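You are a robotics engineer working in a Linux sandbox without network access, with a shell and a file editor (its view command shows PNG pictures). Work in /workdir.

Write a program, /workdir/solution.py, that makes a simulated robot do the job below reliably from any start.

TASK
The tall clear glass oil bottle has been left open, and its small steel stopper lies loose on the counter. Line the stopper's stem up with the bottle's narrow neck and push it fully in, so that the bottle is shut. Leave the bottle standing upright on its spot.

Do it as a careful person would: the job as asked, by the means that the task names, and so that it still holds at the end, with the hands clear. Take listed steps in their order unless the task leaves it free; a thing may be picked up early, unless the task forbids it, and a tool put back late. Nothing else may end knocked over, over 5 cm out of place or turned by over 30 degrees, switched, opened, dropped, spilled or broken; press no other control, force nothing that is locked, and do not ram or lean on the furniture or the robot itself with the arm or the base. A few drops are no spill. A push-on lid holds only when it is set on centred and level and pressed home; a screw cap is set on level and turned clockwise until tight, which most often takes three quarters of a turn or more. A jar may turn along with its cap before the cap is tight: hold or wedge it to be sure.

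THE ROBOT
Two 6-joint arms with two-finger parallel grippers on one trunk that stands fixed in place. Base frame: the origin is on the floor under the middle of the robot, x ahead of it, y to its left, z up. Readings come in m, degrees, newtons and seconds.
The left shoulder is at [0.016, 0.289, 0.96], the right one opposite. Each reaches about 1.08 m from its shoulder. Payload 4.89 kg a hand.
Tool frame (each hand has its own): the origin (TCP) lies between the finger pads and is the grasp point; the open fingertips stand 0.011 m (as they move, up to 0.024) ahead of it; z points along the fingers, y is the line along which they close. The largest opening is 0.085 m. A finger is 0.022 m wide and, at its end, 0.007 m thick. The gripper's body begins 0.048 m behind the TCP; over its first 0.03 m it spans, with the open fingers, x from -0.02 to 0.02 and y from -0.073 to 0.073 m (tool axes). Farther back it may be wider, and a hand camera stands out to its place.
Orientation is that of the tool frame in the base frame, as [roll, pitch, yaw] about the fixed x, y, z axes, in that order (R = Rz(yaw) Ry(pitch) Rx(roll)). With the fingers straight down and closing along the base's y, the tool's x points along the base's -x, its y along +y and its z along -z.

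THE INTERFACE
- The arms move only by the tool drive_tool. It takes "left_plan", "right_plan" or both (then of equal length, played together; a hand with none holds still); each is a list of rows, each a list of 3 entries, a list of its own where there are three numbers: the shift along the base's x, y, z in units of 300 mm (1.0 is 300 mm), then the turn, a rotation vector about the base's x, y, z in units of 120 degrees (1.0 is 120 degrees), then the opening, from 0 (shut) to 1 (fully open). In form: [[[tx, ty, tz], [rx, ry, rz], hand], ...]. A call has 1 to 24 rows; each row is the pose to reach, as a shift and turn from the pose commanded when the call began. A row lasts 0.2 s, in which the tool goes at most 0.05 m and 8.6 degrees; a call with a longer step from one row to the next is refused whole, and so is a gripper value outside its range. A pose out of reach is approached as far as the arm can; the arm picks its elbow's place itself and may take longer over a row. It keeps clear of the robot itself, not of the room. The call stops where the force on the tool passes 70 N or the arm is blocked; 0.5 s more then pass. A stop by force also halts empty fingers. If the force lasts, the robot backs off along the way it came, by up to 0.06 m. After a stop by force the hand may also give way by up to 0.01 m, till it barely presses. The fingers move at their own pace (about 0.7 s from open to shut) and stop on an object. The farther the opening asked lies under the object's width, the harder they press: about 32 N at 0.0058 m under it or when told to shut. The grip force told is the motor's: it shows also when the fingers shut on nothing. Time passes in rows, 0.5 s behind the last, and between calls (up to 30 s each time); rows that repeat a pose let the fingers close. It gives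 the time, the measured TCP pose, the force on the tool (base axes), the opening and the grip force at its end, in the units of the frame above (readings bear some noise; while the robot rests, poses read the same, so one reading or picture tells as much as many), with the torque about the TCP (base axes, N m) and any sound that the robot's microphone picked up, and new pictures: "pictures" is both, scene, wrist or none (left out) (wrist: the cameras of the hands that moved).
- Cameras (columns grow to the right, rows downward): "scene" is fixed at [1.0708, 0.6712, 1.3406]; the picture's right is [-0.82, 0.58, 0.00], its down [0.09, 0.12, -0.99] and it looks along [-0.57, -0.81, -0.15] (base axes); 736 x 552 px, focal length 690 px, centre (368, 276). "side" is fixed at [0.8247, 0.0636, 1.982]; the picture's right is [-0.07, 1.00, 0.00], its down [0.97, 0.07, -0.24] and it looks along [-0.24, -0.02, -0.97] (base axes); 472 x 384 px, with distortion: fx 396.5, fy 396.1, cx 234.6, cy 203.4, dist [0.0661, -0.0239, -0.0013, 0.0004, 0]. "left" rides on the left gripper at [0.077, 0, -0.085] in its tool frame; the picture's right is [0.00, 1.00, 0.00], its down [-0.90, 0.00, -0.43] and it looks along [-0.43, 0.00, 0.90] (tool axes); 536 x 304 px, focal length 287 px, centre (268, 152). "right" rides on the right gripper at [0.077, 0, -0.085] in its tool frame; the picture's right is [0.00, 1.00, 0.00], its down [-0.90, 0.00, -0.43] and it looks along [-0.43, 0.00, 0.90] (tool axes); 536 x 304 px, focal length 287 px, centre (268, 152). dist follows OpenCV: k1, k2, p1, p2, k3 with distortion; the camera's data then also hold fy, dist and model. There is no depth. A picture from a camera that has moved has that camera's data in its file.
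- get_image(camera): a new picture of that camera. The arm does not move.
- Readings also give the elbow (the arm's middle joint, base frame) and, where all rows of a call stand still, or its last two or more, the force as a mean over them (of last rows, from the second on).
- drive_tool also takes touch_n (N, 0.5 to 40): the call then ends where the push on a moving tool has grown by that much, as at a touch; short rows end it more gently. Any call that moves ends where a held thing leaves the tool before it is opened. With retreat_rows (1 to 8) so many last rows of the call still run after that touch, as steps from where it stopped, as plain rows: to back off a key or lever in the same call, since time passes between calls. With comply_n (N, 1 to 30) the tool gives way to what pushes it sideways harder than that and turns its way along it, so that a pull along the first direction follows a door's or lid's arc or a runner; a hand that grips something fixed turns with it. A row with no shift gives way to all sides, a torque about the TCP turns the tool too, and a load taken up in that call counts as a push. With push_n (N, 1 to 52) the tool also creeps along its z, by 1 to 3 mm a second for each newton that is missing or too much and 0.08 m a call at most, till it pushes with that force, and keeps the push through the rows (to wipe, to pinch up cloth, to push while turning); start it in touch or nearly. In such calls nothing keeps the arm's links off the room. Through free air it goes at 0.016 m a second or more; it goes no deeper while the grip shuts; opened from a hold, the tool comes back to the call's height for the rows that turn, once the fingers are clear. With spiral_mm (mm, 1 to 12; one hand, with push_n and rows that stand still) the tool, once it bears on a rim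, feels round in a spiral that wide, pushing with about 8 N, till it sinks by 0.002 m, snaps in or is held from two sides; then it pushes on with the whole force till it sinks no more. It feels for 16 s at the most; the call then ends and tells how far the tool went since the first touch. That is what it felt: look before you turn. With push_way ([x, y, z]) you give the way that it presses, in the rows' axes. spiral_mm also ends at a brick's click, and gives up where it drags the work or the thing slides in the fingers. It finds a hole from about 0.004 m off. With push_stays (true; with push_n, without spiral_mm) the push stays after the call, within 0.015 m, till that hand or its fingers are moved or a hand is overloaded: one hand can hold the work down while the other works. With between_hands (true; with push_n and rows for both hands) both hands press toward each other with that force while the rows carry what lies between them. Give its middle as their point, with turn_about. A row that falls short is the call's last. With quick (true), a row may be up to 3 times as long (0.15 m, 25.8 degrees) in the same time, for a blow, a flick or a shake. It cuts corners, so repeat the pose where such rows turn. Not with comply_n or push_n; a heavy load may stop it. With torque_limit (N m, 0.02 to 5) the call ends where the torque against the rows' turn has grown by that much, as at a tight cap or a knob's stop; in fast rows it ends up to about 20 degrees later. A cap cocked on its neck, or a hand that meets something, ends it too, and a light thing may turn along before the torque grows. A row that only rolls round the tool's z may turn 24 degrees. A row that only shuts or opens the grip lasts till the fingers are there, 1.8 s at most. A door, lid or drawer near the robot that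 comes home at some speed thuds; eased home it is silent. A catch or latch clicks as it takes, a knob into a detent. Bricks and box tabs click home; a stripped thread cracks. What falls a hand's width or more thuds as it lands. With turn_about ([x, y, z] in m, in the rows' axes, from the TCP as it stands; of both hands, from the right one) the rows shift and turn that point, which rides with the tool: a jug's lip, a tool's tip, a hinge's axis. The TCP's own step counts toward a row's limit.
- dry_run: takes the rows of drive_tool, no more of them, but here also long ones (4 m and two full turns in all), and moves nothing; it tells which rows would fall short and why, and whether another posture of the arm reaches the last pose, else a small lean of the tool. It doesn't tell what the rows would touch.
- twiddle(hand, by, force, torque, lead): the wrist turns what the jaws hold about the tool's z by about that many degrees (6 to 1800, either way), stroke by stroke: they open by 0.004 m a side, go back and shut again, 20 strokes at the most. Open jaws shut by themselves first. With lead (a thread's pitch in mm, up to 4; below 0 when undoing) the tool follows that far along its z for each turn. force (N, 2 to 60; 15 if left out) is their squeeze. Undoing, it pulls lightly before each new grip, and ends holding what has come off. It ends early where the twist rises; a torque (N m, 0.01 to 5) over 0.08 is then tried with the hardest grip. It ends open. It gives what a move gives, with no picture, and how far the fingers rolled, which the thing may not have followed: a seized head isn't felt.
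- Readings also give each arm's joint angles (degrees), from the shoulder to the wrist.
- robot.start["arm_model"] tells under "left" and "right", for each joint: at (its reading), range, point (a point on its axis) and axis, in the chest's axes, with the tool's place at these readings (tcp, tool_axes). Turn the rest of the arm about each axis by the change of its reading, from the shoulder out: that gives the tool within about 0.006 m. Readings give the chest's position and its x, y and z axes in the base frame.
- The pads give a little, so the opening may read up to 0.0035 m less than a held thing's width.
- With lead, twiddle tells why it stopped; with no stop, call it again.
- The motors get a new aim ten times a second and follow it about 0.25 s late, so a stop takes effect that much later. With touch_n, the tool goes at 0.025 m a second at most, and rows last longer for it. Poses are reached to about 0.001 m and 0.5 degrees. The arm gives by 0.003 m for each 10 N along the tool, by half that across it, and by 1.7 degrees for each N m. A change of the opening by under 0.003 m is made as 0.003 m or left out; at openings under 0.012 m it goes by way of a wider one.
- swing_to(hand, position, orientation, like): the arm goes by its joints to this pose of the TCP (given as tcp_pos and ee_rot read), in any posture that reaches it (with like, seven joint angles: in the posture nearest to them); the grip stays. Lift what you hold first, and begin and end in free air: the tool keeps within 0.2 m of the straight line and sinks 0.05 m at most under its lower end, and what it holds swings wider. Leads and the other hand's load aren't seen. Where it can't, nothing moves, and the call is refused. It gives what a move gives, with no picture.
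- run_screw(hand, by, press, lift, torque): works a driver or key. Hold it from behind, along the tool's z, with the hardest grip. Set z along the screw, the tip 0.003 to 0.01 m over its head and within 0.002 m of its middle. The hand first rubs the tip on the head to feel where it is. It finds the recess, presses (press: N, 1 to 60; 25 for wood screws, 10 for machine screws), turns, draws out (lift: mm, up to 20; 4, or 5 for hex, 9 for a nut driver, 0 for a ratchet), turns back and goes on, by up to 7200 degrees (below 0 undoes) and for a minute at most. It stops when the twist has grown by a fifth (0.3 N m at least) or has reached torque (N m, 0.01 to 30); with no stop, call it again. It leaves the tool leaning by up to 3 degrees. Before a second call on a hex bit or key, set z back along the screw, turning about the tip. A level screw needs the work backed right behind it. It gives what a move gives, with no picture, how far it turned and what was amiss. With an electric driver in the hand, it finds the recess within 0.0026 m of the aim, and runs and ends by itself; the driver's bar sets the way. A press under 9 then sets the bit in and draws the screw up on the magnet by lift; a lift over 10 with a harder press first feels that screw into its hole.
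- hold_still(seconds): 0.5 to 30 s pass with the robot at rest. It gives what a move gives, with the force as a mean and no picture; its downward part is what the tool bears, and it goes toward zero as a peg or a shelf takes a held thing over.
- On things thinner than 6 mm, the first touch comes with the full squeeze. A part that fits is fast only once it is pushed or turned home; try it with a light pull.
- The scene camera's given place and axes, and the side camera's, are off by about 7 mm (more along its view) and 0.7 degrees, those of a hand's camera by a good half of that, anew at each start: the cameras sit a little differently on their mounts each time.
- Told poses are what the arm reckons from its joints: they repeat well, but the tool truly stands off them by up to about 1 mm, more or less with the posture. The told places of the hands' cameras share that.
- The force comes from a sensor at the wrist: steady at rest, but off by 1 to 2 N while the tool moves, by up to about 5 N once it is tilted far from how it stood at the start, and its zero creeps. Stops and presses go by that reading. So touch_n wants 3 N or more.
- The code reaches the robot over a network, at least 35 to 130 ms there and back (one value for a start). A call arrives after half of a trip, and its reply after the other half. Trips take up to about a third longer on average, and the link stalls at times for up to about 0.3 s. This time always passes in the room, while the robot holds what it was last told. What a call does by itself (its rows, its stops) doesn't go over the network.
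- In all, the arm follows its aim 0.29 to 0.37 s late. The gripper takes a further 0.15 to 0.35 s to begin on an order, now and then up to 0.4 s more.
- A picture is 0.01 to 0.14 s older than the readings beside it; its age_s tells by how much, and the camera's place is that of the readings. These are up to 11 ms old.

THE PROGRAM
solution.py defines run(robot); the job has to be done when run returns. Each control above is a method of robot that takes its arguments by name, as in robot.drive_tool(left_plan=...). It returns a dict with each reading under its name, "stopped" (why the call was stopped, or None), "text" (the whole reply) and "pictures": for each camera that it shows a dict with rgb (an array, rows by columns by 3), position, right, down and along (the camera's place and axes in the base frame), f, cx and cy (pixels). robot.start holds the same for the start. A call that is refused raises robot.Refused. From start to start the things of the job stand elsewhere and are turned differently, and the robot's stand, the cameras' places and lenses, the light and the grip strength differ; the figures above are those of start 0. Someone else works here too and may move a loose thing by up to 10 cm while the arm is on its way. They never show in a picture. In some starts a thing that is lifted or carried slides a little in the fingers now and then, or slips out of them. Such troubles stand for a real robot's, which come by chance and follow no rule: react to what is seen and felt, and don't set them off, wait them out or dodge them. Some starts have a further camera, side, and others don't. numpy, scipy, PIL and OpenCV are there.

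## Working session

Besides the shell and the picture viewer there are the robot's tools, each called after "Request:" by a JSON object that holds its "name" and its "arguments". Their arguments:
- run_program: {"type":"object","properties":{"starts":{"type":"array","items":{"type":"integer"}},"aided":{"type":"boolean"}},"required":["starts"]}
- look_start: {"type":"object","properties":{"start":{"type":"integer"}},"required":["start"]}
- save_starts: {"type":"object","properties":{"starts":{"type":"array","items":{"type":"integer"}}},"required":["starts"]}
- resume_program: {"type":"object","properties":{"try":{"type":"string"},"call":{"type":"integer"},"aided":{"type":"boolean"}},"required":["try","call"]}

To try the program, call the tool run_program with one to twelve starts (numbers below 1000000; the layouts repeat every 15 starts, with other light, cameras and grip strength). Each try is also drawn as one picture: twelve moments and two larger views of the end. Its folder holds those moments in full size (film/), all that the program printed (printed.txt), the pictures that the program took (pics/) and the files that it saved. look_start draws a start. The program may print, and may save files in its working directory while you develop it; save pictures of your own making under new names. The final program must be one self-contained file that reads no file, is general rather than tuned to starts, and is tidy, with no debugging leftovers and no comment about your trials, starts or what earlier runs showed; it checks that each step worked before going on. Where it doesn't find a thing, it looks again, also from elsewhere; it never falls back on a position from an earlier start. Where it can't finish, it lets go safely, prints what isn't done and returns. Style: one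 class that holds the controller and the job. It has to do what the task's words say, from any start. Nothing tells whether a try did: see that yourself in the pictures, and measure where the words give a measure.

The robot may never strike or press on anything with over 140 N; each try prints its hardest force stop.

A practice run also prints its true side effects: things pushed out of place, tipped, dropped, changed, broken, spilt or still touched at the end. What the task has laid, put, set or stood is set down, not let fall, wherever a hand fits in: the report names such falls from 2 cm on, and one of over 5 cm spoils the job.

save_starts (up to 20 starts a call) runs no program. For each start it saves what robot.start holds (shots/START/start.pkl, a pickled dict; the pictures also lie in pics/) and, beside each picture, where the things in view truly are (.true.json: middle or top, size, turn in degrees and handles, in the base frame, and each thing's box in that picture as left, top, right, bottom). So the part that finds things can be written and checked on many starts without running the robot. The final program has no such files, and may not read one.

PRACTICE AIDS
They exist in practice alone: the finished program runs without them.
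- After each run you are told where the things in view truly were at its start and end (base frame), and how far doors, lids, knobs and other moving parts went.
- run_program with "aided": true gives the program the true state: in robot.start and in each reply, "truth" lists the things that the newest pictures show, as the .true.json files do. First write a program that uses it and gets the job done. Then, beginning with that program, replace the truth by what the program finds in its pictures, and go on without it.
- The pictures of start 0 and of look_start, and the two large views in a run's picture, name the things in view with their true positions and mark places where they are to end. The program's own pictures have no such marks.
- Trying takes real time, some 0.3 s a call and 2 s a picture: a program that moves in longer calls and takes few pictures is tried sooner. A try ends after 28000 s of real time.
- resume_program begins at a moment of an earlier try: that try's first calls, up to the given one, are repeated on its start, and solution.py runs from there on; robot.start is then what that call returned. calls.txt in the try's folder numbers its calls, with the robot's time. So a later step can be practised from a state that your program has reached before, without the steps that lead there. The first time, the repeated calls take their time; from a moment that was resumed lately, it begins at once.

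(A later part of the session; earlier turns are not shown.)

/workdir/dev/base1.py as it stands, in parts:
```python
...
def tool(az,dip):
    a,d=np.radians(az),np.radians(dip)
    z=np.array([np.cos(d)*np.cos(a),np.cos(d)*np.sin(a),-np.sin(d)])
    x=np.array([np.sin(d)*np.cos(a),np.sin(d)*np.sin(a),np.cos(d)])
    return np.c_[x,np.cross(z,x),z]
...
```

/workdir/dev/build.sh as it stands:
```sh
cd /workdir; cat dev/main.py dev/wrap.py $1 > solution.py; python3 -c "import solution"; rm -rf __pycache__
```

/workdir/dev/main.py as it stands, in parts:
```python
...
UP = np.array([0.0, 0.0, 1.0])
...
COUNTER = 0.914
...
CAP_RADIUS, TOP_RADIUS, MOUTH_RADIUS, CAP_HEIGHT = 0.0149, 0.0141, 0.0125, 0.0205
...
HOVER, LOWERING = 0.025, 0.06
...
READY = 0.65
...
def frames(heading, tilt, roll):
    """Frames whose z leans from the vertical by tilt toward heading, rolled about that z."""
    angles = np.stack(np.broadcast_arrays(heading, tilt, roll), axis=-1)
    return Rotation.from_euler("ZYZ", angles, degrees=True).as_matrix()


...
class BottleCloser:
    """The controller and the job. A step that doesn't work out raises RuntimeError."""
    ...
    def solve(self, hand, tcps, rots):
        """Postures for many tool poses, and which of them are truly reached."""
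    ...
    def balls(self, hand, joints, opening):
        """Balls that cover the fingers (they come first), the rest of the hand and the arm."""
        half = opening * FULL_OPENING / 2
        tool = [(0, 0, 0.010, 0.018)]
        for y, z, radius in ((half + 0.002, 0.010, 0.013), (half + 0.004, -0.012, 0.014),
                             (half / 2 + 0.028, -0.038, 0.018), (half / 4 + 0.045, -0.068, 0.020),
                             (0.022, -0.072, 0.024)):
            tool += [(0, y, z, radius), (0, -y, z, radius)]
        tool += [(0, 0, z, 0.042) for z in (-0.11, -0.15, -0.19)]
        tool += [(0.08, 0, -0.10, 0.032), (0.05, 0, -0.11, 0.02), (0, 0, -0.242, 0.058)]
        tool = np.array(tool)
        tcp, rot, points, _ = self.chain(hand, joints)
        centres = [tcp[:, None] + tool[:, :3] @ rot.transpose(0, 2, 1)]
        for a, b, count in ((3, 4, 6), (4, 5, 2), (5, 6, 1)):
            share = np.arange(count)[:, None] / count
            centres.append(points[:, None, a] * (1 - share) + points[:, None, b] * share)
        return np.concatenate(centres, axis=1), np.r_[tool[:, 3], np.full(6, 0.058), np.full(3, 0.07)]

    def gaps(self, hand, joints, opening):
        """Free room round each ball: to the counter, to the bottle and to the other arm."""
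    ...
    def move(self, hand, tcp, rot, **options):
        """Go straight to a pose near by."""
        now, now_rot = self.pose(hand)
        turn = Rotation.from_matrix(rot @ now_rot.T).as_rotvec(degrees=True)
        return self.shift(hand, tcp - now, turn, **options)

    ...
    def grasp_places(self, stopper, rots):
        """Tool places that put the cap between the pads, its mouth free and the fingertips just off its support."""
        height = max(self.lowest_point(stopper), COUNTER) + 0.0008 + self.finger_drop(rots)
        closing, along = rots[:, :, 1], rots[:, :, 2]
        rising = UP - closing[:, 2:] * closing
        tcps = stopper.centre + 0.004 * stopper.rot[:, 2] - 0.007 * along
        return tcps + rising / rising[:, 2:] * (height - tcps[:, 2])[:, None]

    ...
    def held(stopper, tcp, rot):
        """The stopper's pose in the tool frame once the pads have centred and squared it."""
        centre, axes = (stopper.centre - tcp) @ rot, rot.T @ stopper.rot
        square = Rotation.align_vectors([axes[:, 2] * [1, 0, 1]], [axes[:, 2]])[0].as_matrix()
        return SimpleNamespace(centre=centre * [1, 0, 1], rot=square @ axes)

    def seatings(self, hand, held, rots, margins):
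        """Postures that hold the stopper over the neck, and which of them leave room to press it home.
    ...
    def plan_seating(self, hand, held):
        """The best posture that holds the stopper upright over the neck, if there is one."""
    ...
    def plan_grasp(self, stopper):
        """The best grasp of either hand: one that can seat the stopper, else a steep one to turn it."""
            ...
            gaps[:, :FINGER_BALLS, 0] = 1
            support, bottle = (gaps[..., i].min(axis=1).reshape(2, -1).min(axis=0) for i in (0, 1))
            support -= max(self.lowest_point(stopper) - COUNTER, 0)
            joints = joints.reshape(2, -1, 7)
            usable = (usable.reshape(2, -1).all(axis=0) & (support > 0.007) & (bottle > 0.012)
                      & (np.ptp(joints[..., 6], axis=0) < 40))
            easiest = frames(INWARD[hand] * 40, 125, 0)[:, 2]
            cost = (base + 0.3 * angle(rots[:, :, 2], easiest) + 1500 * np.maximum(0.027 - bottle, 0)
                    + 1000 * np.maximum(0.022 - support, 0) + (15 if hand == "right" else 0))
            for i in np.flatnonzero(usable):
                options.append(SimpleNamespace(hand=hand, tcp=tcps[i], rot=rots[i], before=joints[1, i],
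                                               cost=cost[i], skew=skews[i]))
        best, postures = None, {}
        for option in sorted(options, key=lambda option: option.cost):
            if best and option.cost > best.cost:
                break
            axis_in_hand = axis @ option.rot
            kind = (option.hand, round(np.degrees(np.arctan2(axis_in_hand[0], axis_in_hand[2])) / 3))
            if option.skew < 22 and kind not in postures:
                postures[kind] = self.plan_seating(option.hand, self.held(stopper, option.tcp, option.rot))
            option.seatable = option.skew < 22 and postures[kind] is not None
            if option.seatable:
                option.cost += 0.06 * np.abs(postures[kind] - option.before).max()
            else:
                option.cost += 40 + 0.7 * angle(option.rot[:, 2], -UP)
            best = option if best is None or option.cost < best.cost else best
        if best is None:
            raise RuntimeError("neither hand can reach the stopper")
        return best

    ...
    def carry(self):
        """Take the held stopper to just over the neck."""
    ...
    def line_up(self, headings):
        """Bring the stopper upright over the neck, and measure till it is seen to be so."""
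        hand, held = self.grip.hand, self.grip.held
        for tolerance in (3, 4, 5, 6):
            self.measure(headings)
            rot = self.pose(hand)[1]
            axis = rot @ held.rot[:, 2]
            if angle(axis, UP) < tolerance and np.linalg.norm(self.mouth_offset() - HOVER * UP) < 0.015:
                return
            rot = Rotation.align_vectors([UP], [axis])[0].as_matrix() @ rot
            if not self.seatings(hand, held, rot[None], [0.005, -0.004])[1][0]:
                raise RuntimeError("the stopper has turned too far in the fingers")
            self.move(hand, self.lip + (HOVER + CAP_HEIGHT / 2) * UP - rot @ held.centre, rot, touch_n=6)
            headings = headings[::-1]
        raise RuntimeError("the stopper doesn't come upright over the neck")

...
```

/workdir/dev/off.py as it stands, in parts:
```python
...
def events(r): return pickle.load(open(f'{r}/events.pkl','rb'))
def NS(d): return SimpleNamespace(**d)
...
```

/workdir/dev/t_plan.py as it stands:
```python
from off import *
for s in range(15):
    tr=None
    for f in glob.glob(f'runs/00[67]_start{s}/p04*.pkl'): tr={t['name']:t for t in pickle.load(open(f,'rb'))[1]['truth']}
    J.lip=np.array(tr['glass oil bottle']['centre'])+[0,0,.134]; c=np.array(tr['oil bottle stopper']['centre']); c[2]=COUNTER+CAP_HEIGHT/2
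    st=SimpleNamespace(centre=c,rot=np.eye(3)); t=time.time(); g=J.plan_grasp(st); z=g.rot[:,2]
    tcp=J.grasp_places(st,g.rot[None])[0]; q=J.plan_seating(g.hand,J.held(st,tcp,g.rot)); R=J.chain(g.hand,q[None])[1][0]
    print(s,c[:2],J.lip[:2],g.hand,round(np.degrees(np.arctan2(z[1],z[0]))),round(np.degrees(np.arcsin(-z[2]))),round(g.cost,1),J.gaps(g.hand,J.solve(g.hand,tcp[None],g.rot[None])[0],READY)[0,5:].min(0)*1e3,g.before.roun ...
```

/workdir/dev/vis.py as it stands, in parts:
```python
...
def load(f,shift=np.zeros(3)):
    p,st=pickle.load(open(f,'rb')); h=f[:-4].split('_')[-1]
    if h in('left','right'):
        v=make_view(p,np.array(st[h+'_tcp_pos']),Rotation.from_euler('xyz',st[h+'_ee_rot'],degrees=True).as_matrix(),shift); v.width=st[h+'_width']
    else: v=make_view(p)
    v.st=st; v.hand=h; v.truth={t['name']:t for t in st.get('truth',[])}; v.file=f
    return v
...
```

Request:
{"name": "run_program", "arguments": {"starts": [36,37,38,39,40,41], "aided": true}}

```text
start 36: the program ran to its end; ended at 143 s after 72 calls; force stops 0; side effects: none; picture: runs/026_start36/film.png
truly, at the start (base frame, m): glass oil bottle middle [0.927, 0.078, 1.048], turned -116.0 degrees
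truly, at the end (base frame, m): glass oil bottle middle [0.927, 0.078, 1.048], turned -116.0 degrees; oil bottle stopper middle [0.927, 0.078, 1.197], turned -95.0 degrees
truly, parts that move: cutlery drawer slides from 0 (shut) to 420 (open) mm: 0 at the start, 0 to 0 on the way, 0 at the end; kitchen scale tare button slides from 0 (shut) to 2 (open) mm: -0 at the start, -0 to -0 on the way, -0 at the end
offset [0.009 0.014 0.   ]
offset [ 0.039 -0.06   0.   ]
The bottle is shut.

start 37: the program ran to its end; ended at 144 s after 64 calls; force stops 0; side effects: none; picture: runs/026_start37/film.png
truly, at the start (base frame, m): glass oil bottle middle [0.892, 0.182, 1.048], turned -16.0 degrees
truly, at the end (base frame, m): glass oil bottle middle [0.892, 0.182, 1.048], turned -16.0 degrees; oil bottle stopper middle [0.892, 0.182, 1.197], turned -94.0 degrees
truly, parts that move: cutlery drawer slides from 0 (shut) to 420 (open) mm: 0 at the start, 0 to 0 on the way, 0 at the end; kitchen scale tare button slides from 0 (shut) to 2 (open) mm: -0 at the start, -0 to -0 on the way, -0 at the end
offset [ 0.006 -0.047  0.   ]
Trying again: the stopper is no longer where it lay.
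offset [0.003 0.02  0.   ]
The bottle is shut.

start 38: the program ran to its end; ended at 228 s after 100 calls; force stops 0; side effects: none; picture: runs/026_start38/film.png
truly, at the start (base frame, m): glass oil bottle middle [0.868, 0.06, 1.048], turned 160.0 degrees
truly, at the end (base frame, m): glass oil bottle middle [0.868, 0.06, 1.048], turned 159.0 degrees; oil bottle stopper middle [0.868, 0.06, 1.197], turned -150.0 degrees
truly, parts that move: cutlery drawer slides from 0 (shut) to 420 (open) mm: 0 at the start, 0 to 0 on the way, 0 at the end; kitchen scale tare button slides from 0 (shut) to 2 (open) mm: -0 at the start, -0 to -0 on the way, -0 at the end
offset [-0.04 -0.01  0.  ]
Trying again: the stopper is no longer where it lay.
offset [0.027 0.023 0.   ]
Trying again: the bottle's neck isn't seen under the stopper.
The bottle is shut.

start 39: the program ran to its end; ended at 228 s after 96 calls; force stops 0; side effects: none; picture: runs/026_start39/film.png
truly, at the start (base frame, m): glass oil bottle middle [0.952, 0.051, 1.048], turned -59.0 degrees
truly, at the end (base frame, m): glass oil bottle middle [0.952, 0.051, 1.048], turned -59.0 degrees; oil bottle stopper middle [0.952, 0.051, 1.197], turned -101.0 degrees
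truly, parts that move: cutlery drawer slides from 0 (shut) to 420 (open) mm: 0 at the start, 0 to 0 on the way, 0 at the end; kitchen scale tare button slides from 0 (shut) to 2 (open) mm: -0 at the start, -0 to -0 on the way, -0 at the end; linen drawer slides from 0 (shut) to 420 (open) mm: 0 at the start, 0 to 0 on the way, 0 at the end
offset [-0.022  0.04   0.   ]
Trying again: the stopper is no longer where it lay.
offset [0.015 0.014 0.   ]
Trying again: the stopper has turned too far in the fingers.
The bottle is shut.

start 40: the program ran to its end; ended at 162 s after 65 calls; force stops 0; side effects: none; picture: runs/026_start40/film.png
truly, at the start (base frame, m): glass oil bottle middle [0.933, 0.002, 1.048], turned 110.0 degrees
truly, at the end (base frame, m): glass oil bottle middle [0.933, 0.002, 1.048], turned 111.0 degrees; oil bottle stopper middle [0.933, 0.002, 1.197], turned -98.0 degrees
truly, parts that move: cutlery drawer slides from 0 (shut) to 420 (open) mm: 0 at the start, 0 to 0 on the way, 0 at the end; kitchen scale tare button slides from 0 (shut) to 2 (open) mm: -0 at the start, -0 to -0 on the way, -0 at the end
offset [0.04  0.055 0.   ]
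Trying again: the stopper is no longer where it lay.
offset [0.036 0.039 0.   ]
The bottle is shut.

start 41: the program ran to its end; ended at 148 s after 64 calls; force stops 0; side effects: none; picture: runs/026_start41/film.png
truly, at the start (base frame, m): glass oil bottle middle [0.979, 0.01, 1.048], turned -87.0 degrees
truly, at the end (base frame, m): glass oil bottle middle [0.979, 0.01, 1.048], turned -86.0 degrees; oil bottle stopper middle [0.979, 0.01, 1.197], turned -80.0 degrees
truly, parts that move: cutlery drawer slides from 0 (shut) to 420 (open) mm: 0 at the start, 0 to 0 on the way, 0 at the end; kitchen scale tare button slides from 0 (shut) to 2 (open) mm: -0 at the start, -0 to -0 on the way, -0 at the end; linen drawer slides from 0 (shut) to 420 (open) mm: 0 at the start, 0 to 0 on the way, 0 at the end
offset [0.022 0.019 0.   ]
Trying again: the stopper is no longer where it lay.
offset [ 0.03  -0.021  0.   ]
The bottle is shut.
```

```bash
cd /workdir; python3 dev/st.py 'runs/026_*'; grep -v "^ drive" runs/026_start39/log.txt | awk '/^pick/{f=1} f' | cut -c1-230 | head -22; grep -n "out of reach\|blocked" runs/026_*/log.txt | cut -c1-300
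```

```text
026_start36 S0.46 a0.49 n2.6 h0.64 P8! n2.6 h0.64 P2 N0.79/16.3
026_start37 S0.44 x:locate_again x:pick S0.41 a0.50 n2.3 h0.70 P1 N0.70/16.9
026_start38 S0.48 x:locate_again x:pick S0.52 a0.55 n1.0 x:measure x:line_up down N0.19- S0.50 a0.68 n2.5 h0.73 P1 N0.66/17.0
026_start39 S0.43 x:locate_again x:pick S0.41 a0.51 n2.7 h0.61 x:line_up down N0.25- S0.41 a0.52 n2.7 h0.66 P1 N0.79/16.2
026_start40 S0.41 x:locate_again x:pick S0.41 a0.57 n1.9 h0.60 P1 N0.64/14.4
026_start41 S0.47 x:locate_again x:pick S0.54 a0.55 n2.4 h0.69 P1 N0.84/17.2
pick RAISED the stopper is no longer where it lay
pic 7 left [0.5692 0.2716 1.3496] [ 0.6057 -0.4757 -0.6378] [([0.952, 0.051, 1.048], -59.0, 0)]
pic 8 right [ 0.5739 -0.2706  1.3456] [ 0.6082  0.4693 -0.6402] [([0.952, 0.051, 1.048], -59.0, 0)]
find_bottle ((v7 v8)) -> ([0.9521 0.0503 1.182 ] 0.9413)  [0.4s]
likeliest_spot ((v7 v8) [0.9149 0.0108 1.0539] ()) -> [ 0.9   -0.072  0.929]  [0.1s]
pic 9 left [ 0.7842 -0.0412  1.0768] [ 0.6215 -0.1628 -0.7662] [([0.952, 0.051, 1.048], -59.0, 0), ([0.9, -0.07, 0.946], -90.0, 0)]
pic 10 left [0.8647 0.0182 1.0945] [ 0.1709 -0.4697 -0.8661] [([0.952, 0.051, 1.048], -59.0, 0), ([0.9, -0.07, 0.946], -90.0, 0)]
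true_stopper ((v9 v10) ({centre=[ 0.901  -0.0708  0.924 ] rot=z[-0.035  0.021  0.999] score=0.4037} {centre=[ 0.901  -0.0708  0.924 ] rot=z[-0.034  0.02   0.999] score=0.4026} {centre=[ 0.9009 -0.0708  0.924 ] rot=z[-0.034  0.019 
search_stopper ((v9 v10) [ 0.9   -0.072  0.929]) -> {centre=[ 0.901  -0.0708  0.924 ] rot=z[-0.035  0.021  0.999] score=0.4037}  [7.5s]
plan_grasp ({centre=[ 0.901  -0.0708  0.924 ] rot=z[-0.035  0.021  0.999] score=0.4037}) -> {hand=left tcp=[ 0.8964 -0.0677  0.9387] rot=z[ 0.628 -0.439 -0.643] before=[ 18.  48.   0.  69. 166.  77. 169.] cost=4.729 skew=0.1416 se
pic 11 left [ 0.8497 -0.0329  1.0983] [ 0.345  -0.236  -0.9085] [([0.952, 0.051, 1.048], -59.0, 0), ([0.9, -0.07, 0.946], -90.0, 0)]
fit_stopper ((v11) [ 0.901  -0.0708  0.924 ] z[-0.035  0.021  0.999] 0.003 2 10) -> {centre=[ 0.9019 -0.0689  0.923 ] rot=z[-0.009  0.013  1.   ] score=0.5117}  [0.1s]
locate_again (left {centre=[ 0.901  -0.0708  0.924 ] rot=z[-0.035  0.021  0.999] score=0.4037}) -> {centre=[ 0.9015 -0.0686  0.9245] rot=z[-0.009  0.013  1.   ] score=0.5117}  [0.1s]
pick ({centre=[ 0.901  -0.0708  0.924 ] rot=z[-0.035  0.021  0.999] score=0.4037} {hand=left tcp=[ 0.8964 -0.0677  0.9387] rot=z[ 0.628 -0.439 -0.643] before=[ 18.  48.   0.  69. 166.  77. 169.] cost=4.729 skew=0.1416 seatable=Tru
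pic 12 right [ 0.5759 -0.2712  1.3457] [ 0.6012  0.4737 -0.6436] [([0.952, 0.051, 1.048], -59.0, 0), ([0.902, -0.068, 0.975], -90.0, 0)]
follow_bottle (right) -> None  [0.0s]
carry () -> None  [0.6s]
pic 13 right [ 0.8956 -0.0933  1.1602] [0.4144 0.8863 0.2068] [([0.952, 0.051, 1.048], -59.0, 0), ([0.963, 0.068, 1.241], -92.0, 5)]
pic 14 right [0.7607 0.0456 1.1529] [0.9744 0.0873 0.2073] [([0.952, 0.051, 1.048], -59.0, 0), ([0.963, 0.068, 1.241], -92.0, 5)]
fit_neck ((v13 v14) [0.9672 0.0642 1.182 ]) -> ([0.9517 0.0519 1.1832] 2.739)  [0.2s]
fit_stopper ((v13 v14) [0.9673 0.064  1.2173] z[-0.003  0.003  1.   ] 0.003 6 30 ([0.9634 0.0673 1.2311] z[ 0.577 -0.486 -0.656])) -> {centre=[0.9639 0.0672 1.2207] rot=z[-0.101  0.08   0.992] score=0.6101}  [0.2s]
fit_stopper ((v13 v14) [0.9713 0.0606 1.2127] z[-0.003  0.003  1.   ] 0.003 6 30 ([0.9634 0.0673 1.2311] z[ 0.577 -0.486 -0.656])) -> {centre=[0.9657 0.0674 1.2209] rot=z[-0.088  0.081  0.993] score=0.5924}  [0.2s]
```

```bash
cd /workdir; python3 - <<'EOF'
s=open('dev/main.py').read()
def rep(a,b):
    global s
    assert s.count(a)==1,(a,s.count(a))
    s=s.replace(a,b)
rep('''            if not self.seatings(hand, held, rot[None], [0.005, -0.004])[1][0]:
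                raise RuntimeError("the stopper has turned too far in the fingers")
            self.move(hand, self.lip + (HOVER + CAP_HEIGHT / 2) * UP - rot @ held.centre, rot, touch_n=6)
''','''            if self.seatings(hand, held, rot[None], [0.005, -0.004])[1].all():
                self.move(hand, self.lip + (HOVER + CAP_HEIGHT / 2) * UP - rot @ held.centre, rot, touch_n=6)
            else:
                self.carry()
''')
open('dev/main.py','w').write(s)
EOF
cat > dev/z.py <<'EOF'
from off import *
r='runs/026_start39'
class F: start=pickle.load(open(r+'/start.pkl','rb'))
J=BottleCloser(F); J.lip=np.array([0.9517,0.0519,1.1832])
f=[(a,x) for n,a,x in events(r) if n=='fit_stopper' and len(a)>6][0]
tcp,R=f[0][6]; held=J.held(NS(f[1]),tcp,R)
rot=Rotation.align_vectors([UP],[R@held.rot[:,2]])[0].as_matrix()@R; print(rot[:,2])
print(J.seatings('left',held,rot[None],[.005,-.004]),J.seatings('left',held,rot[None],[-1,-1]))
q=J.plan_seating('left',held); print(q)
for x in (.87,.92,.95,.98):
  for y in (0,.1,.19):
    J.lip=np.array([x,y,1.182]); ok=[]
    for dip in range(-40,80,5):
        R=frames(0,90+dip,0)@frames(0,0,180)
        if J.plan_seating('left',SimpleNamespace(centre=np.array([0,0,.012]),rot=R.T)) is not None: ok.append(dip)
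    print(x,y,min(ok),max(ok))
EOF
python3 dev/z.py
```

```text
[ 0.51 -0.43 -0.75]
(array([[  9.48,  58.74,   0.  ,  14.  , 102.02,  70.07, 153.2 ]]), array([False])) (array([[  9.48,  58.74,   0.  ,  14.  , 102.02,  70.07, 153.2 ]]), array([False]))
None
0.87 0 -15 60
0.87 0.1 -20 65
0.87 0.19 -25 70
0.92 0 -15 50
0.92 0.1 -20 55
0.92 0.19 -20 60
0.95 0 -15 45
0.95 0.1 -15 50
0.95 0.19 -20 55
0.98 0 10 35
0.98 0.1 -15 45
0.98 0.19 -15 50
```

```bash
cd /workdir; cat > dev/z.py <<'EOF'
from off import *
for lip,c in (([.952,.051],[.9,-.07]),([.979,.01],[.9,-.12]),([.933,.002],[.9,-.12]),([.874,.131],[.85,-.07])):
    J.lip=np.r_[lip,1.182]; st=SimpleNamespace(centre=np.r_[c,COUNTER+CAP_HEIGHT/2],rot=np.eye(3))
    g=J.plan_grasp(st); z=g.rot[:,2]; print(lip,g.hand,round(np.degrees(np.arctan2(z[1],z[0]))),round(np.degrees(np.arcsin(-z[2]))))
    for dip in (20,25,30,35,40,45):
        R=(frames(-40,90+dip,0)@frames(0,0,180))
        tcp=J.grasp_places(st,R[None]); q,ok=J.solve('left',tcp,R[None]); gp=J.gaps('left',q,READY)[0,5:,0]
        s=J.plan_seating('left',J.held(st,tcp[0],R)); print('  ',dip,ok,gp.min().round(4),gp.argmin()+5,None if s is None else s.round())
EOF
python3 dev/z.py
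```

```text
[0.952, 0.051] left -40 40
   20 [False] -0.0609 23 [  5.  47.   0.  48. 160.  53. 164.]
   25 [ True] -0.036 23 [  6.  46.   0.  45. 150.  55. 161.]
   30 [ True] -0.0114 23 [  6.  46.   0.  41. 141.  57. 158.]
   35 [ True] 0.0127 23 [  7.  47.   0.  36. 131.  60. 156.]
   40 [ True] 0.031 6 [  8.  49.   0.  30. 124.  66. 158.]
   45 [ True] 0.0344 6 [  9.  53.   0.  19. 112.  69. 157.]
[0.979, 0.01] left -65 35
   20 [False] -0.0612 23 [  8.  55.   0.  33. 154.  56. 166.]
   25 [False] -0.0365 23 [  9.  55.   0.  29. 144.  57. 163.]
   30 [ True] -0.012 23 [  9.  56.   0.  23. 134.  59. 160.]
   35 [ True] 0.012 23 [ 11.  58.   0.  16. 125.  66. 162.]
   40 [ True] 0.031 6 None
   45 [ True] 0.0344 6 None
[0.933, 0.002] left -28 40
   20 [False] -0.0612 23 [  9.  46.   0.  49. 161.  57. 166.]
   25 [False] -0.0365 23 [ 10.  46.   0.  46. 152.  58. 163.]
   30 [ True] -0.012 23 [ 10.  46.   0.  42. 143.  60. 161.]
   35 [ True] 0.012 23 [ 11.  47.   0.  36. 133.  62. 159.]
   40 [ True] 0.031 6 [ 11.  50.   0.  28. 123.  65. 157.]
   45 [ True] 0.0344 6 [ 13.  53.   0.  19. 114.  71. 160.]
[0.874, 0.131] left -40 40
   20 [False] -0.061 23 [ -1.  31.   0.  74. 167.  48. 161.]
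   25 [ True] -0.0362 23 [ -0.  30.   0.  72. 158.  50. 157.]
   30 [ True] -0.0116 23 [  0.  30.   0.  69. 149.  52. 154.]
   35 [ True] 0.0124 23 [  1.  30.   0.  65. 140.  55. 151.]
   40 [ True] 0.031 6 [  2.  30.   0.  60. 132.  58. 149.]
   45 [ True] 0.0344 6 [  3.  32.   0.  55. 123.  61. 147.]
```

```bash
cd /workdir; python3 - <<'EOF'
s=open('dev/main.py').read()
def rep(a,b):
    global s
    assert s.count(a)==1,(a,s.count(a))
    s=s.replace(a,b)
rep("np.r_[tool[:, 3], np.full(6, 0.058), np.full(3, 0.07)]","np.r_[tool[:, 3], np.full(6, 0.058), 0.071, 0.06, 0.06]")
rep('''                option.cost += 0.06 * np.abs(postures[kind] - option.before).max()
''','''                option.cost += 0.06 * np.abs(postures[kind] - option.before).max()
                option.cost += 0.4 * max(35 - postures[kind][3], 0)
''')
open('dev/main.py','w').write(s)
EOF
python3 dev/t_plan.py | cut -c1-200; cat dev/t_regrasp.py
```

```text
0 [ 0.85 -0.07] [0.89 0.12] left -40 40 3.8 [ 31.05  76.72 293.06] [ 18.  43.   0.  79. 170.  73. 166.] seat -45 [  2.  33.   0.  57. 131.  59. 149.] 1.1
1 [ 0.9  -0.07] [0.95 0.02] left -35 40 22.9 [ 31.04  17.22 299.83] [ 18.  48.   0.  69. 166.  77. 169.] seat -40 [ 11.  51.   0.  26. 123.  68. 160.] 1.3
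2 [ 0.85 -0.07] [0.88 0.16] left -40 40 3.8 [ 31.05  96.33 293.06] [ 18.  43.   0.  79. 170.  73. 166.] seat -45 [ -1.  30.   0.  61. 131.  57. 147.] 1.0
3 [ 0.9  -0.07] [0.92 0.14] left -40 40 3.7 [ 31.05  80.94 306.47] [ 17.  48.   0.  69. 165.  73. 165.] seat -45 [  1.  37.   0.  50. 127.  58. 148.] 1.1
4 [ 0.9  -0.07] [0.92 0.19] left -40 40 3.9 [ 31.05  92.72 306.47] [ 17.  48.   0.  69. 165.  73. 165.] seat -45 [ -3.  36.   0.  50. 125.  55. 145.] 1.2
5 [ 0.85 -0.07] [0.87 0.13] left -40 40 3.8 [ 31.05  79.14 293.06] [ 18.  43.   0.  79. 170.  73. 166.] seat -45 [  2.  30.   0.  60. 132.  58. 149.] 1.1
6 [ 0.9  -0.12] [0.93 0.08] left -40 40 3.7 [ 31.05  77.11 292.57] [ 21.  52.   0.  62. 162.  75. 167.] seat -45 [  6.  42.   0.  41. 126.  61. 152.] 1.1
7 [ 0.85 -0.07] [0.89 0.18] left -40 40 4.0 [ 31.05 108.65 293.06] [ 18.  43.   0.  79. 170.  73. 166.] seat -45 [ -3.  31.   0.  58. 129.  56. 145.] 1.1
8 [ 0.85 -0.07] [0.87 0.06] left -20 55 9.6 [ 30.8   27.96 257.31] [ 24.  44.   0.  65. 144.  92.   4.] seat -45 [ 10.  40.   0.  35. 105.  71. -30.] 1.3
9 [ 0.9  -0.07] [0.95 0.05] left -40 40 6.0 [ 31.05  26.86 306.47] [ 17.  48.   0.  69. 165.  73. 165.] seat -40 [  8.  49.   0.  30. 124.  66. 158.] 1.1
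10 [ 0.9  -0.12] [0.93 0.  ] right 50 35 20.4 [ 23.2  103.26 462.53] [ -2.  42.   0.  84. 167.  50. 144.] seat 45 [ 11.  48.   0.  35. 133.  63. 159.] 1.3
11 [ 0.9  -0.07] [0.98 0.01] left -50 35 20.0 [ 15.26  27.04 323.91] [ 13.  50.   0.  69. 168.  61. 157.] seat -40 [ 11.  58.   0.  16. 125.  66. 162.] 1.3
12 [ 0.85 -0.07] [0.91 0.19] left -40 40 4.1 [ 31.05 121.37 293.06] [ 18.  43.   0.  79. 170.  73. 166.] seat -45 [ -3.  33.   0.  55. 127.  55. 144.] 1.1
13 [ 0.9  -0.07] [0.94 0.02] right 55 35 23.8 [ 24.69  78.63 449.23] [  1.  44.   0.  79. 163.  49. 142.] seat 45 [ 12.  51.   0.  30. 131.  64. 160.] 1.5
14 [ 0.85 -0.07] [0.89 0.07] left -40 40 3.8 [ 31.05  30.28 293.06] [ 18.  43.   0.  79. 170.  73. 166.] seat -45 [  7.  36.   0.  51. 131.  62. 153.] 1.1
from off import *
LAY={3:((.915,.135),(.9,-.07)),8:((.868,.06),(.85,-.07)),11:((.979,.01),(.9,-.07)),10:((.933,.002),(.9,-.12)),7:((.89,.18),(.85,-.07)),1:((.95,.02),(.9,-.07))}
ST={'left':[20,0,0,80,100,90,0],'right':[20,0,0,80,100,90,0]}
J.state=dict(J.state)
def lying(x,y,hd):
    R=frames(hd,115,90); return SimpleNamespace(centre=np.array([x,y,COUNTER+J.cap_drop(R)]),rot=R)
for k in map(int,sys.argv[1:]):
    b,f=LAY[k]; J.lip=np.r_[b,1.182]; J.free_spot=np.r_[f,.924]
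    for x,y in ((f[0]+.04,f[1]-.03),(1.0,-.15)):
      for hd in (-50,-20,0,20,45):
        st=lying(x,y,hd); o=[]
        for n in range(5):
            for h in ST: J.state[h+'_joint angles']=ST[h]
            try: g=J.plan_grasp(st)
            except RuntimeError: o.append('none'); break
            z=g.rot[:,2]; o.append(f'{g.hand[0].upper() if g.seatable else g.hand[0]}({np.degrees(np.arctan2(z[1],z[0])):.0f},{np.degrees(np.arcsin(-z[2])):.0f},sk{g.skew:.0f})')
            if g.seatable: break
            J.state[g.hand+'_joint angles']=g.before
            J.grip=SimpleNamespace(hand=g.hand,tcp=g.tcp,rot=g.rot,held=J.held(st,g.tcp,g.rot))
            q=J.plan_set_down(); t,R,_,_=J.chain(g.hand,q[None]); c=t[0]+R[0]@J.grip.held.centre; a=R[0]@J.grip.held.rot[:,2]
            h2=np.degrees(np.arctan2(a[1],a[0])); o.append(f'->[{c[0]:.2f},{c[1]:.2f},hd{h2:.0f},t{angle(a,UP):.0f}]'); st=lying(c[0],c[1],h2)
        print(k,hd,*o,flush=True)
```

```bash
cd /workdir; sed -i 's/1000 \* np.maximum(0.022 - support, 0)/1200 * np.maximum(0.016 - support, 0)/' dev/main.py; python3 dev/t_plan.py | cut -c1-200; python3 dev/t_regrasp.py 3 11 | cut -c1-200
```

```text
0 [ 0.85 -0.07] [0.89 0.12] left -40 40 3.8 [ 31.05  76.72 293.06] [ 18.  43.   0.  79. 170.  73. 166.] seat -45 [  2.  33.   0.  57. 131.  59. 149.] 1.3
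1 [ 0.9  -0.07] [0.95 0.02] left -35 40 22.9 [ 31.04  17.22 299.83] [ 18.  48.   0.  69. 166.  77. 169.] seat -40 [ 11.  51.   0.  26. 123.  68. 160.] 1.6
2 [ 0.85 -0.07] [0.88 0.16] left -40 40 3.8 [ 31.05  96.33 293.06] [ 18.  43.   0.  79. 170.  73. 166.] seat -45 [ -1.  30.   0.  61. 131.  57. 147.] 1.3
3 [ 0.9  -0.07] [0.92 0.14] left -40 40 3.7 [ 31.05  80.94 306.47] [ 17.  48.   0.  69. 165.  73. 165.] seat -45 [  1.  37.   0.  50. 127.  58. 148.] 1.2
4 [ 0.9  -0.07] [0.92 0.19] left -40 40 3.9 [ 31.05  92.72 306.47] [ 17.  48.   0.  69. 165.  73. 165.] seat -45 [ -3.  36.   0.  50. 125.  55. 145.] 1.3
5 [ 0.85 -0.07] [0.87 0.13] left -40 40 3.8 [ 31.05  79.14 293.06] [ 18.  43.   0.  79. 170.  73. 166.] seat -45 [  2.  30.   0.  60. 132.  58. 149.] 1.2
6 [ 0.9  -0.12] [0.93 0.08] left -40 40 3.7 [ 31.05  77.11 292.57] [ 21.  52.   0.  62. 162.  75. 167.] seat -45 [  6.  42.   0.  41. 126.  61. 152.] 1.3
7 [ 0.85 -0.07] [0.89 0.18] left -40 40 4.0 [ 31.05 108.65 293.06] [ 18.  43.   0.  79. 170.  73. 166.] seat -45 [ -3.  31.   0.  58. 129.  56. 145.] 1.2
8 [ 0.85 -0.07] [0.87 0.06] left -20 50 8.6 [ 19.44  29.15 259.4 ] [ 24.  43.   0.  70. 153.  93.   3.] seat -45 [  9.  37.   0.  44. 115.  68. -29.] 1.4
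9 [ 0.9  -0.07] [0.95 0.05] left -40 40 6.0 [ 31.05  26.86 306.47] [ 17.  48.   0.  69. 165.  73. 165.] seat -40 [  8.  49.   0.  30. 124.  66. 158.] 1.2
10 [ 0.9  -0.12] [0.93 0.  ] right 40 35 18.1 [ 16.28  95.85 449.95] [  1.  40.   0.  87. 176.  59. 155.] seat 45 [ 11.  48.   0.  35. 133.  63. 159.] 1.4
11 [ 0.9  -0.07] [0.98 0.01] left -50 35 14.2 [ 15.26  27.04 323.91] [ 13.  50.   0.  69. 168.  61. 157.] seat -40 [ 11.  58.   0.  16. 125.  66. 162.] 1.4
12 [ 0.85 -0.07] [0.91 0.19] left -40 40 4.1 [ 31.05 121.37 293.06] [ 18.  43.   0.  79. 170.  73. 166.] seat -45 [ -3.  33.   0.  55. 127.  55. 144.] 1.3
13 [ 0.9  -0.07] [0.94 0.02] right 45 35 21.6 [ 17.22  77.08 436.82] [  4.  43.   0.  83. 172.  57. 153.] seat 45 [ 12.  51.   0.  30. 131.  64. 160.] 1.5
14 [ 0.85 -0.07] [0.89 0.07] left -40 40 3.8 [ 31.05  30.28 293.06] [ 18.  43.   0.  79. 170.  73. 166.] seat -45 [  7.  36.   0.  51. 131.  62. 153.] 1.3
3 -50 R(84,61,sk6)
3 -20 l(-25,55,sk5) ->[0.85,-0.13,hd-95,t105] R(80,50,sk5)
3 0 l(-5,50,sk5) ->[0.84,-0.13,hd-95,t105] R(80,50,sk5)
3 20 r(20,75,sk0) ->[0.85,-0.13,hd-180,t125] L(-5,40,sk5)
3 45 r(45,75,sk0) ->[0.85,-0.13,hd180,t125] L(-5,40,sk5)
3 -50 r(-9,68,sk2) ->[0.84,-0.13,hd120,t100] L(-55,40,sk5)
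3 -20 r(-15,65,sk5) ->[0.85,-0.07,hd115,t105] L(-60,40,sk5)
3 0 r(0,65,sk0) ->[0.84,-0.07,hd115,t105] L(-60,40,sk5)
3 20 r(20,65,sk0) ->[0.84,-0.07,hd115,t105] L(-60,40,sk5)
3 45 r(45,65,sk0) ->[0.84,-0.07,hd115,t105] L(-60,40,sk5)
11 -50 R(74,68,sk2)
11 -20 l(-15,55,sk5) ->[0.85,-0.07,hd-105,t105] R(75,50,sk0)
11 0 l(-5,50,sk5) ->[0.84,-0.01,hd-110,t105] R(70,50,sk0)
11 20 r(20,75,sk0) ->[0.85,-0.13,hd-180,t125] L(-5,45,sk5)
11 45 r(45,75,sk0) ->[0.85,-0.13,hd-180,t125] L(-5,45,sk5)
11 -50 r(-9,68,sk2) ->[0.84,-0.13,hd120,t100] L(-55,45,sk5)
11 -20 r(-15,65,sk5) ->[0.85,-0.07,hd115,t105] L(-60,45,sk5)
11 0 r(0,65,sk0) ->[0.84,-0.07,hd115,t105] L(-60,45,sk5)
11 20 r(20,65,sk0) ->[0.84,-0.07,hd115,t105] L(-60,45,sk5)
11 45 r(45,65,sk0) ->[0.84,-0.07,hd115,t105] L(-60,45,sk5)
```

```bash
cd /workdir; sed -i 's/1200 \* np.maximum(0.016 - support, 0)/1000 * np.maximum(0.022 - support, 0)/' dev/main.py; awk 'length>108{print FILENAME":"NR": "length": "$0}' dev/main.py; python3 -m pyflakes dev/main.py 2>&1 | head; python3 - <<'EOF'
import ast,re
s=open('/workdir/dev/main.py').read(); t=ast.parse(s)
names=[n.name for n in ast.walk(t) if isinstance(n,ast.FunctionDef)]+[x.id for n in t.body if isinstance(n,ast.Assign) for tg in n.targets for x in ast.walk(tg) if isinstance(x,ast.Name)]
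for n in names:
    if len(re.findall(r'\b'+n+r'\b',s))<2: print('unused',n)
for f in ast.walk(t):
    if isinstance(f,ast.FunctionDef):
        st={x.id for x in ast.walk(f) if isinstance(x,ast.Name) and isinstance(x.ctx,ast.Store)}|{a.arg for a in f.args.args}; ld={x.id for x in ast.walk(f) if isinstance(x,ast.Name) and isinstance(x.ctx,ast.Load)}
        if st-ld-{'_'}: print(f.name,st-ld-{'_'})
print([f.name for f in ast.walk(t) if isinstance(f,ast.FunctionDef) and not ast.get_docstring(f)])
EOF
```

```text
dev/main.py:259: 113:         """Take the arm through free air to within slack of the posture goal; near the counter it ends gently."""
dev/main.py:296: 110:             usable &= ~np.any((aside < np.minimum(aside[:, -1:] - 0.003, 0.045)) & (line[..., 2] < 0), axis=1)
dev/main.py:298: 113:                 + 15 * np.abs(np.cos(np.radians(rolls))) + 0.05 * np.abs(joints - self.joints(hand)).max(axis=1))
dev/main.py:393: 110:             return np.mean([self.edges(view, tcp + (points - errors[:, None]) @ rot.T, tangents @ rot.T, blur)
dev/main.py:688: 116:         """Tool places that put the cap between the pads, its mouth free and the fingertips just off its support."""
dev/main.py:749: 114:             joints, usable = self.solve(hand, np.vstack([tcps, self.in_front(tcps, rots)]), np.vstack([rots] * 2))
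dev/main.py:791: 113:         heights = np.maximum(self.overhang(rots @ held.rot), self.finger_drop(rots) + (rots @ held.centre)[:, 2])
dev/main.py:797: 115:         tcps = np.c_[self.free_spot[0] + xs, self.free_spot[1] + ys, COUNTER + heights[kinds]] - rots @ held.centre
dev/main.py:879: 128:         fits = [self.fit_stopper(views, tcp + rot @ (held.centre * [1, 0, 1] + slide), rot @ held.rot, 0.003, 6, 30, (tcp, rot))
dev/main.py:904: 109:                 self.move(hand, self.lip + (HOVER + CAP_HEIGHT / 2) * UP - rot @ held.centre, rot, touch_n=6)
dev/main.py:938: 110:         for headings, doubt, touches in (((65, 5), 0.0011, 8), ((0, 50), 0.0016, 14), ((60, 15), 0.0022, 22)):
dev/main.py:967: 109:         """Put what the hand carries on the counter: at a planned place, else right below, off the bottle."""
dev/main.py:995: 115:         fits = [self.fit_stopper(views, self.lip + (CAP_HEIGHT / 2 - depth) * UP, frames(0, 0, spin), 0.002, 3, 60)
dev/main.py:1036: 110:         print("The bottle is shut." if shut else "Not done: the stopper isn't seen to be home in the bottle.")
python3.13: No module named pyflakes
unused __init__
likeliest_spot {'layer'}
['unit', 'dot', 'angle', 'combinations', 'run', '__init__', 'pose', 'joints', 'shift', 'set_fingers', 'picture', 'view', 'project', 'sample', 'slopes', 'lowest_point', 'width', 'check_hold', 'look_at_neck', 'run', 'curves', 'room', 'merit', 'match', 'match', 'poses', 'match']
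```

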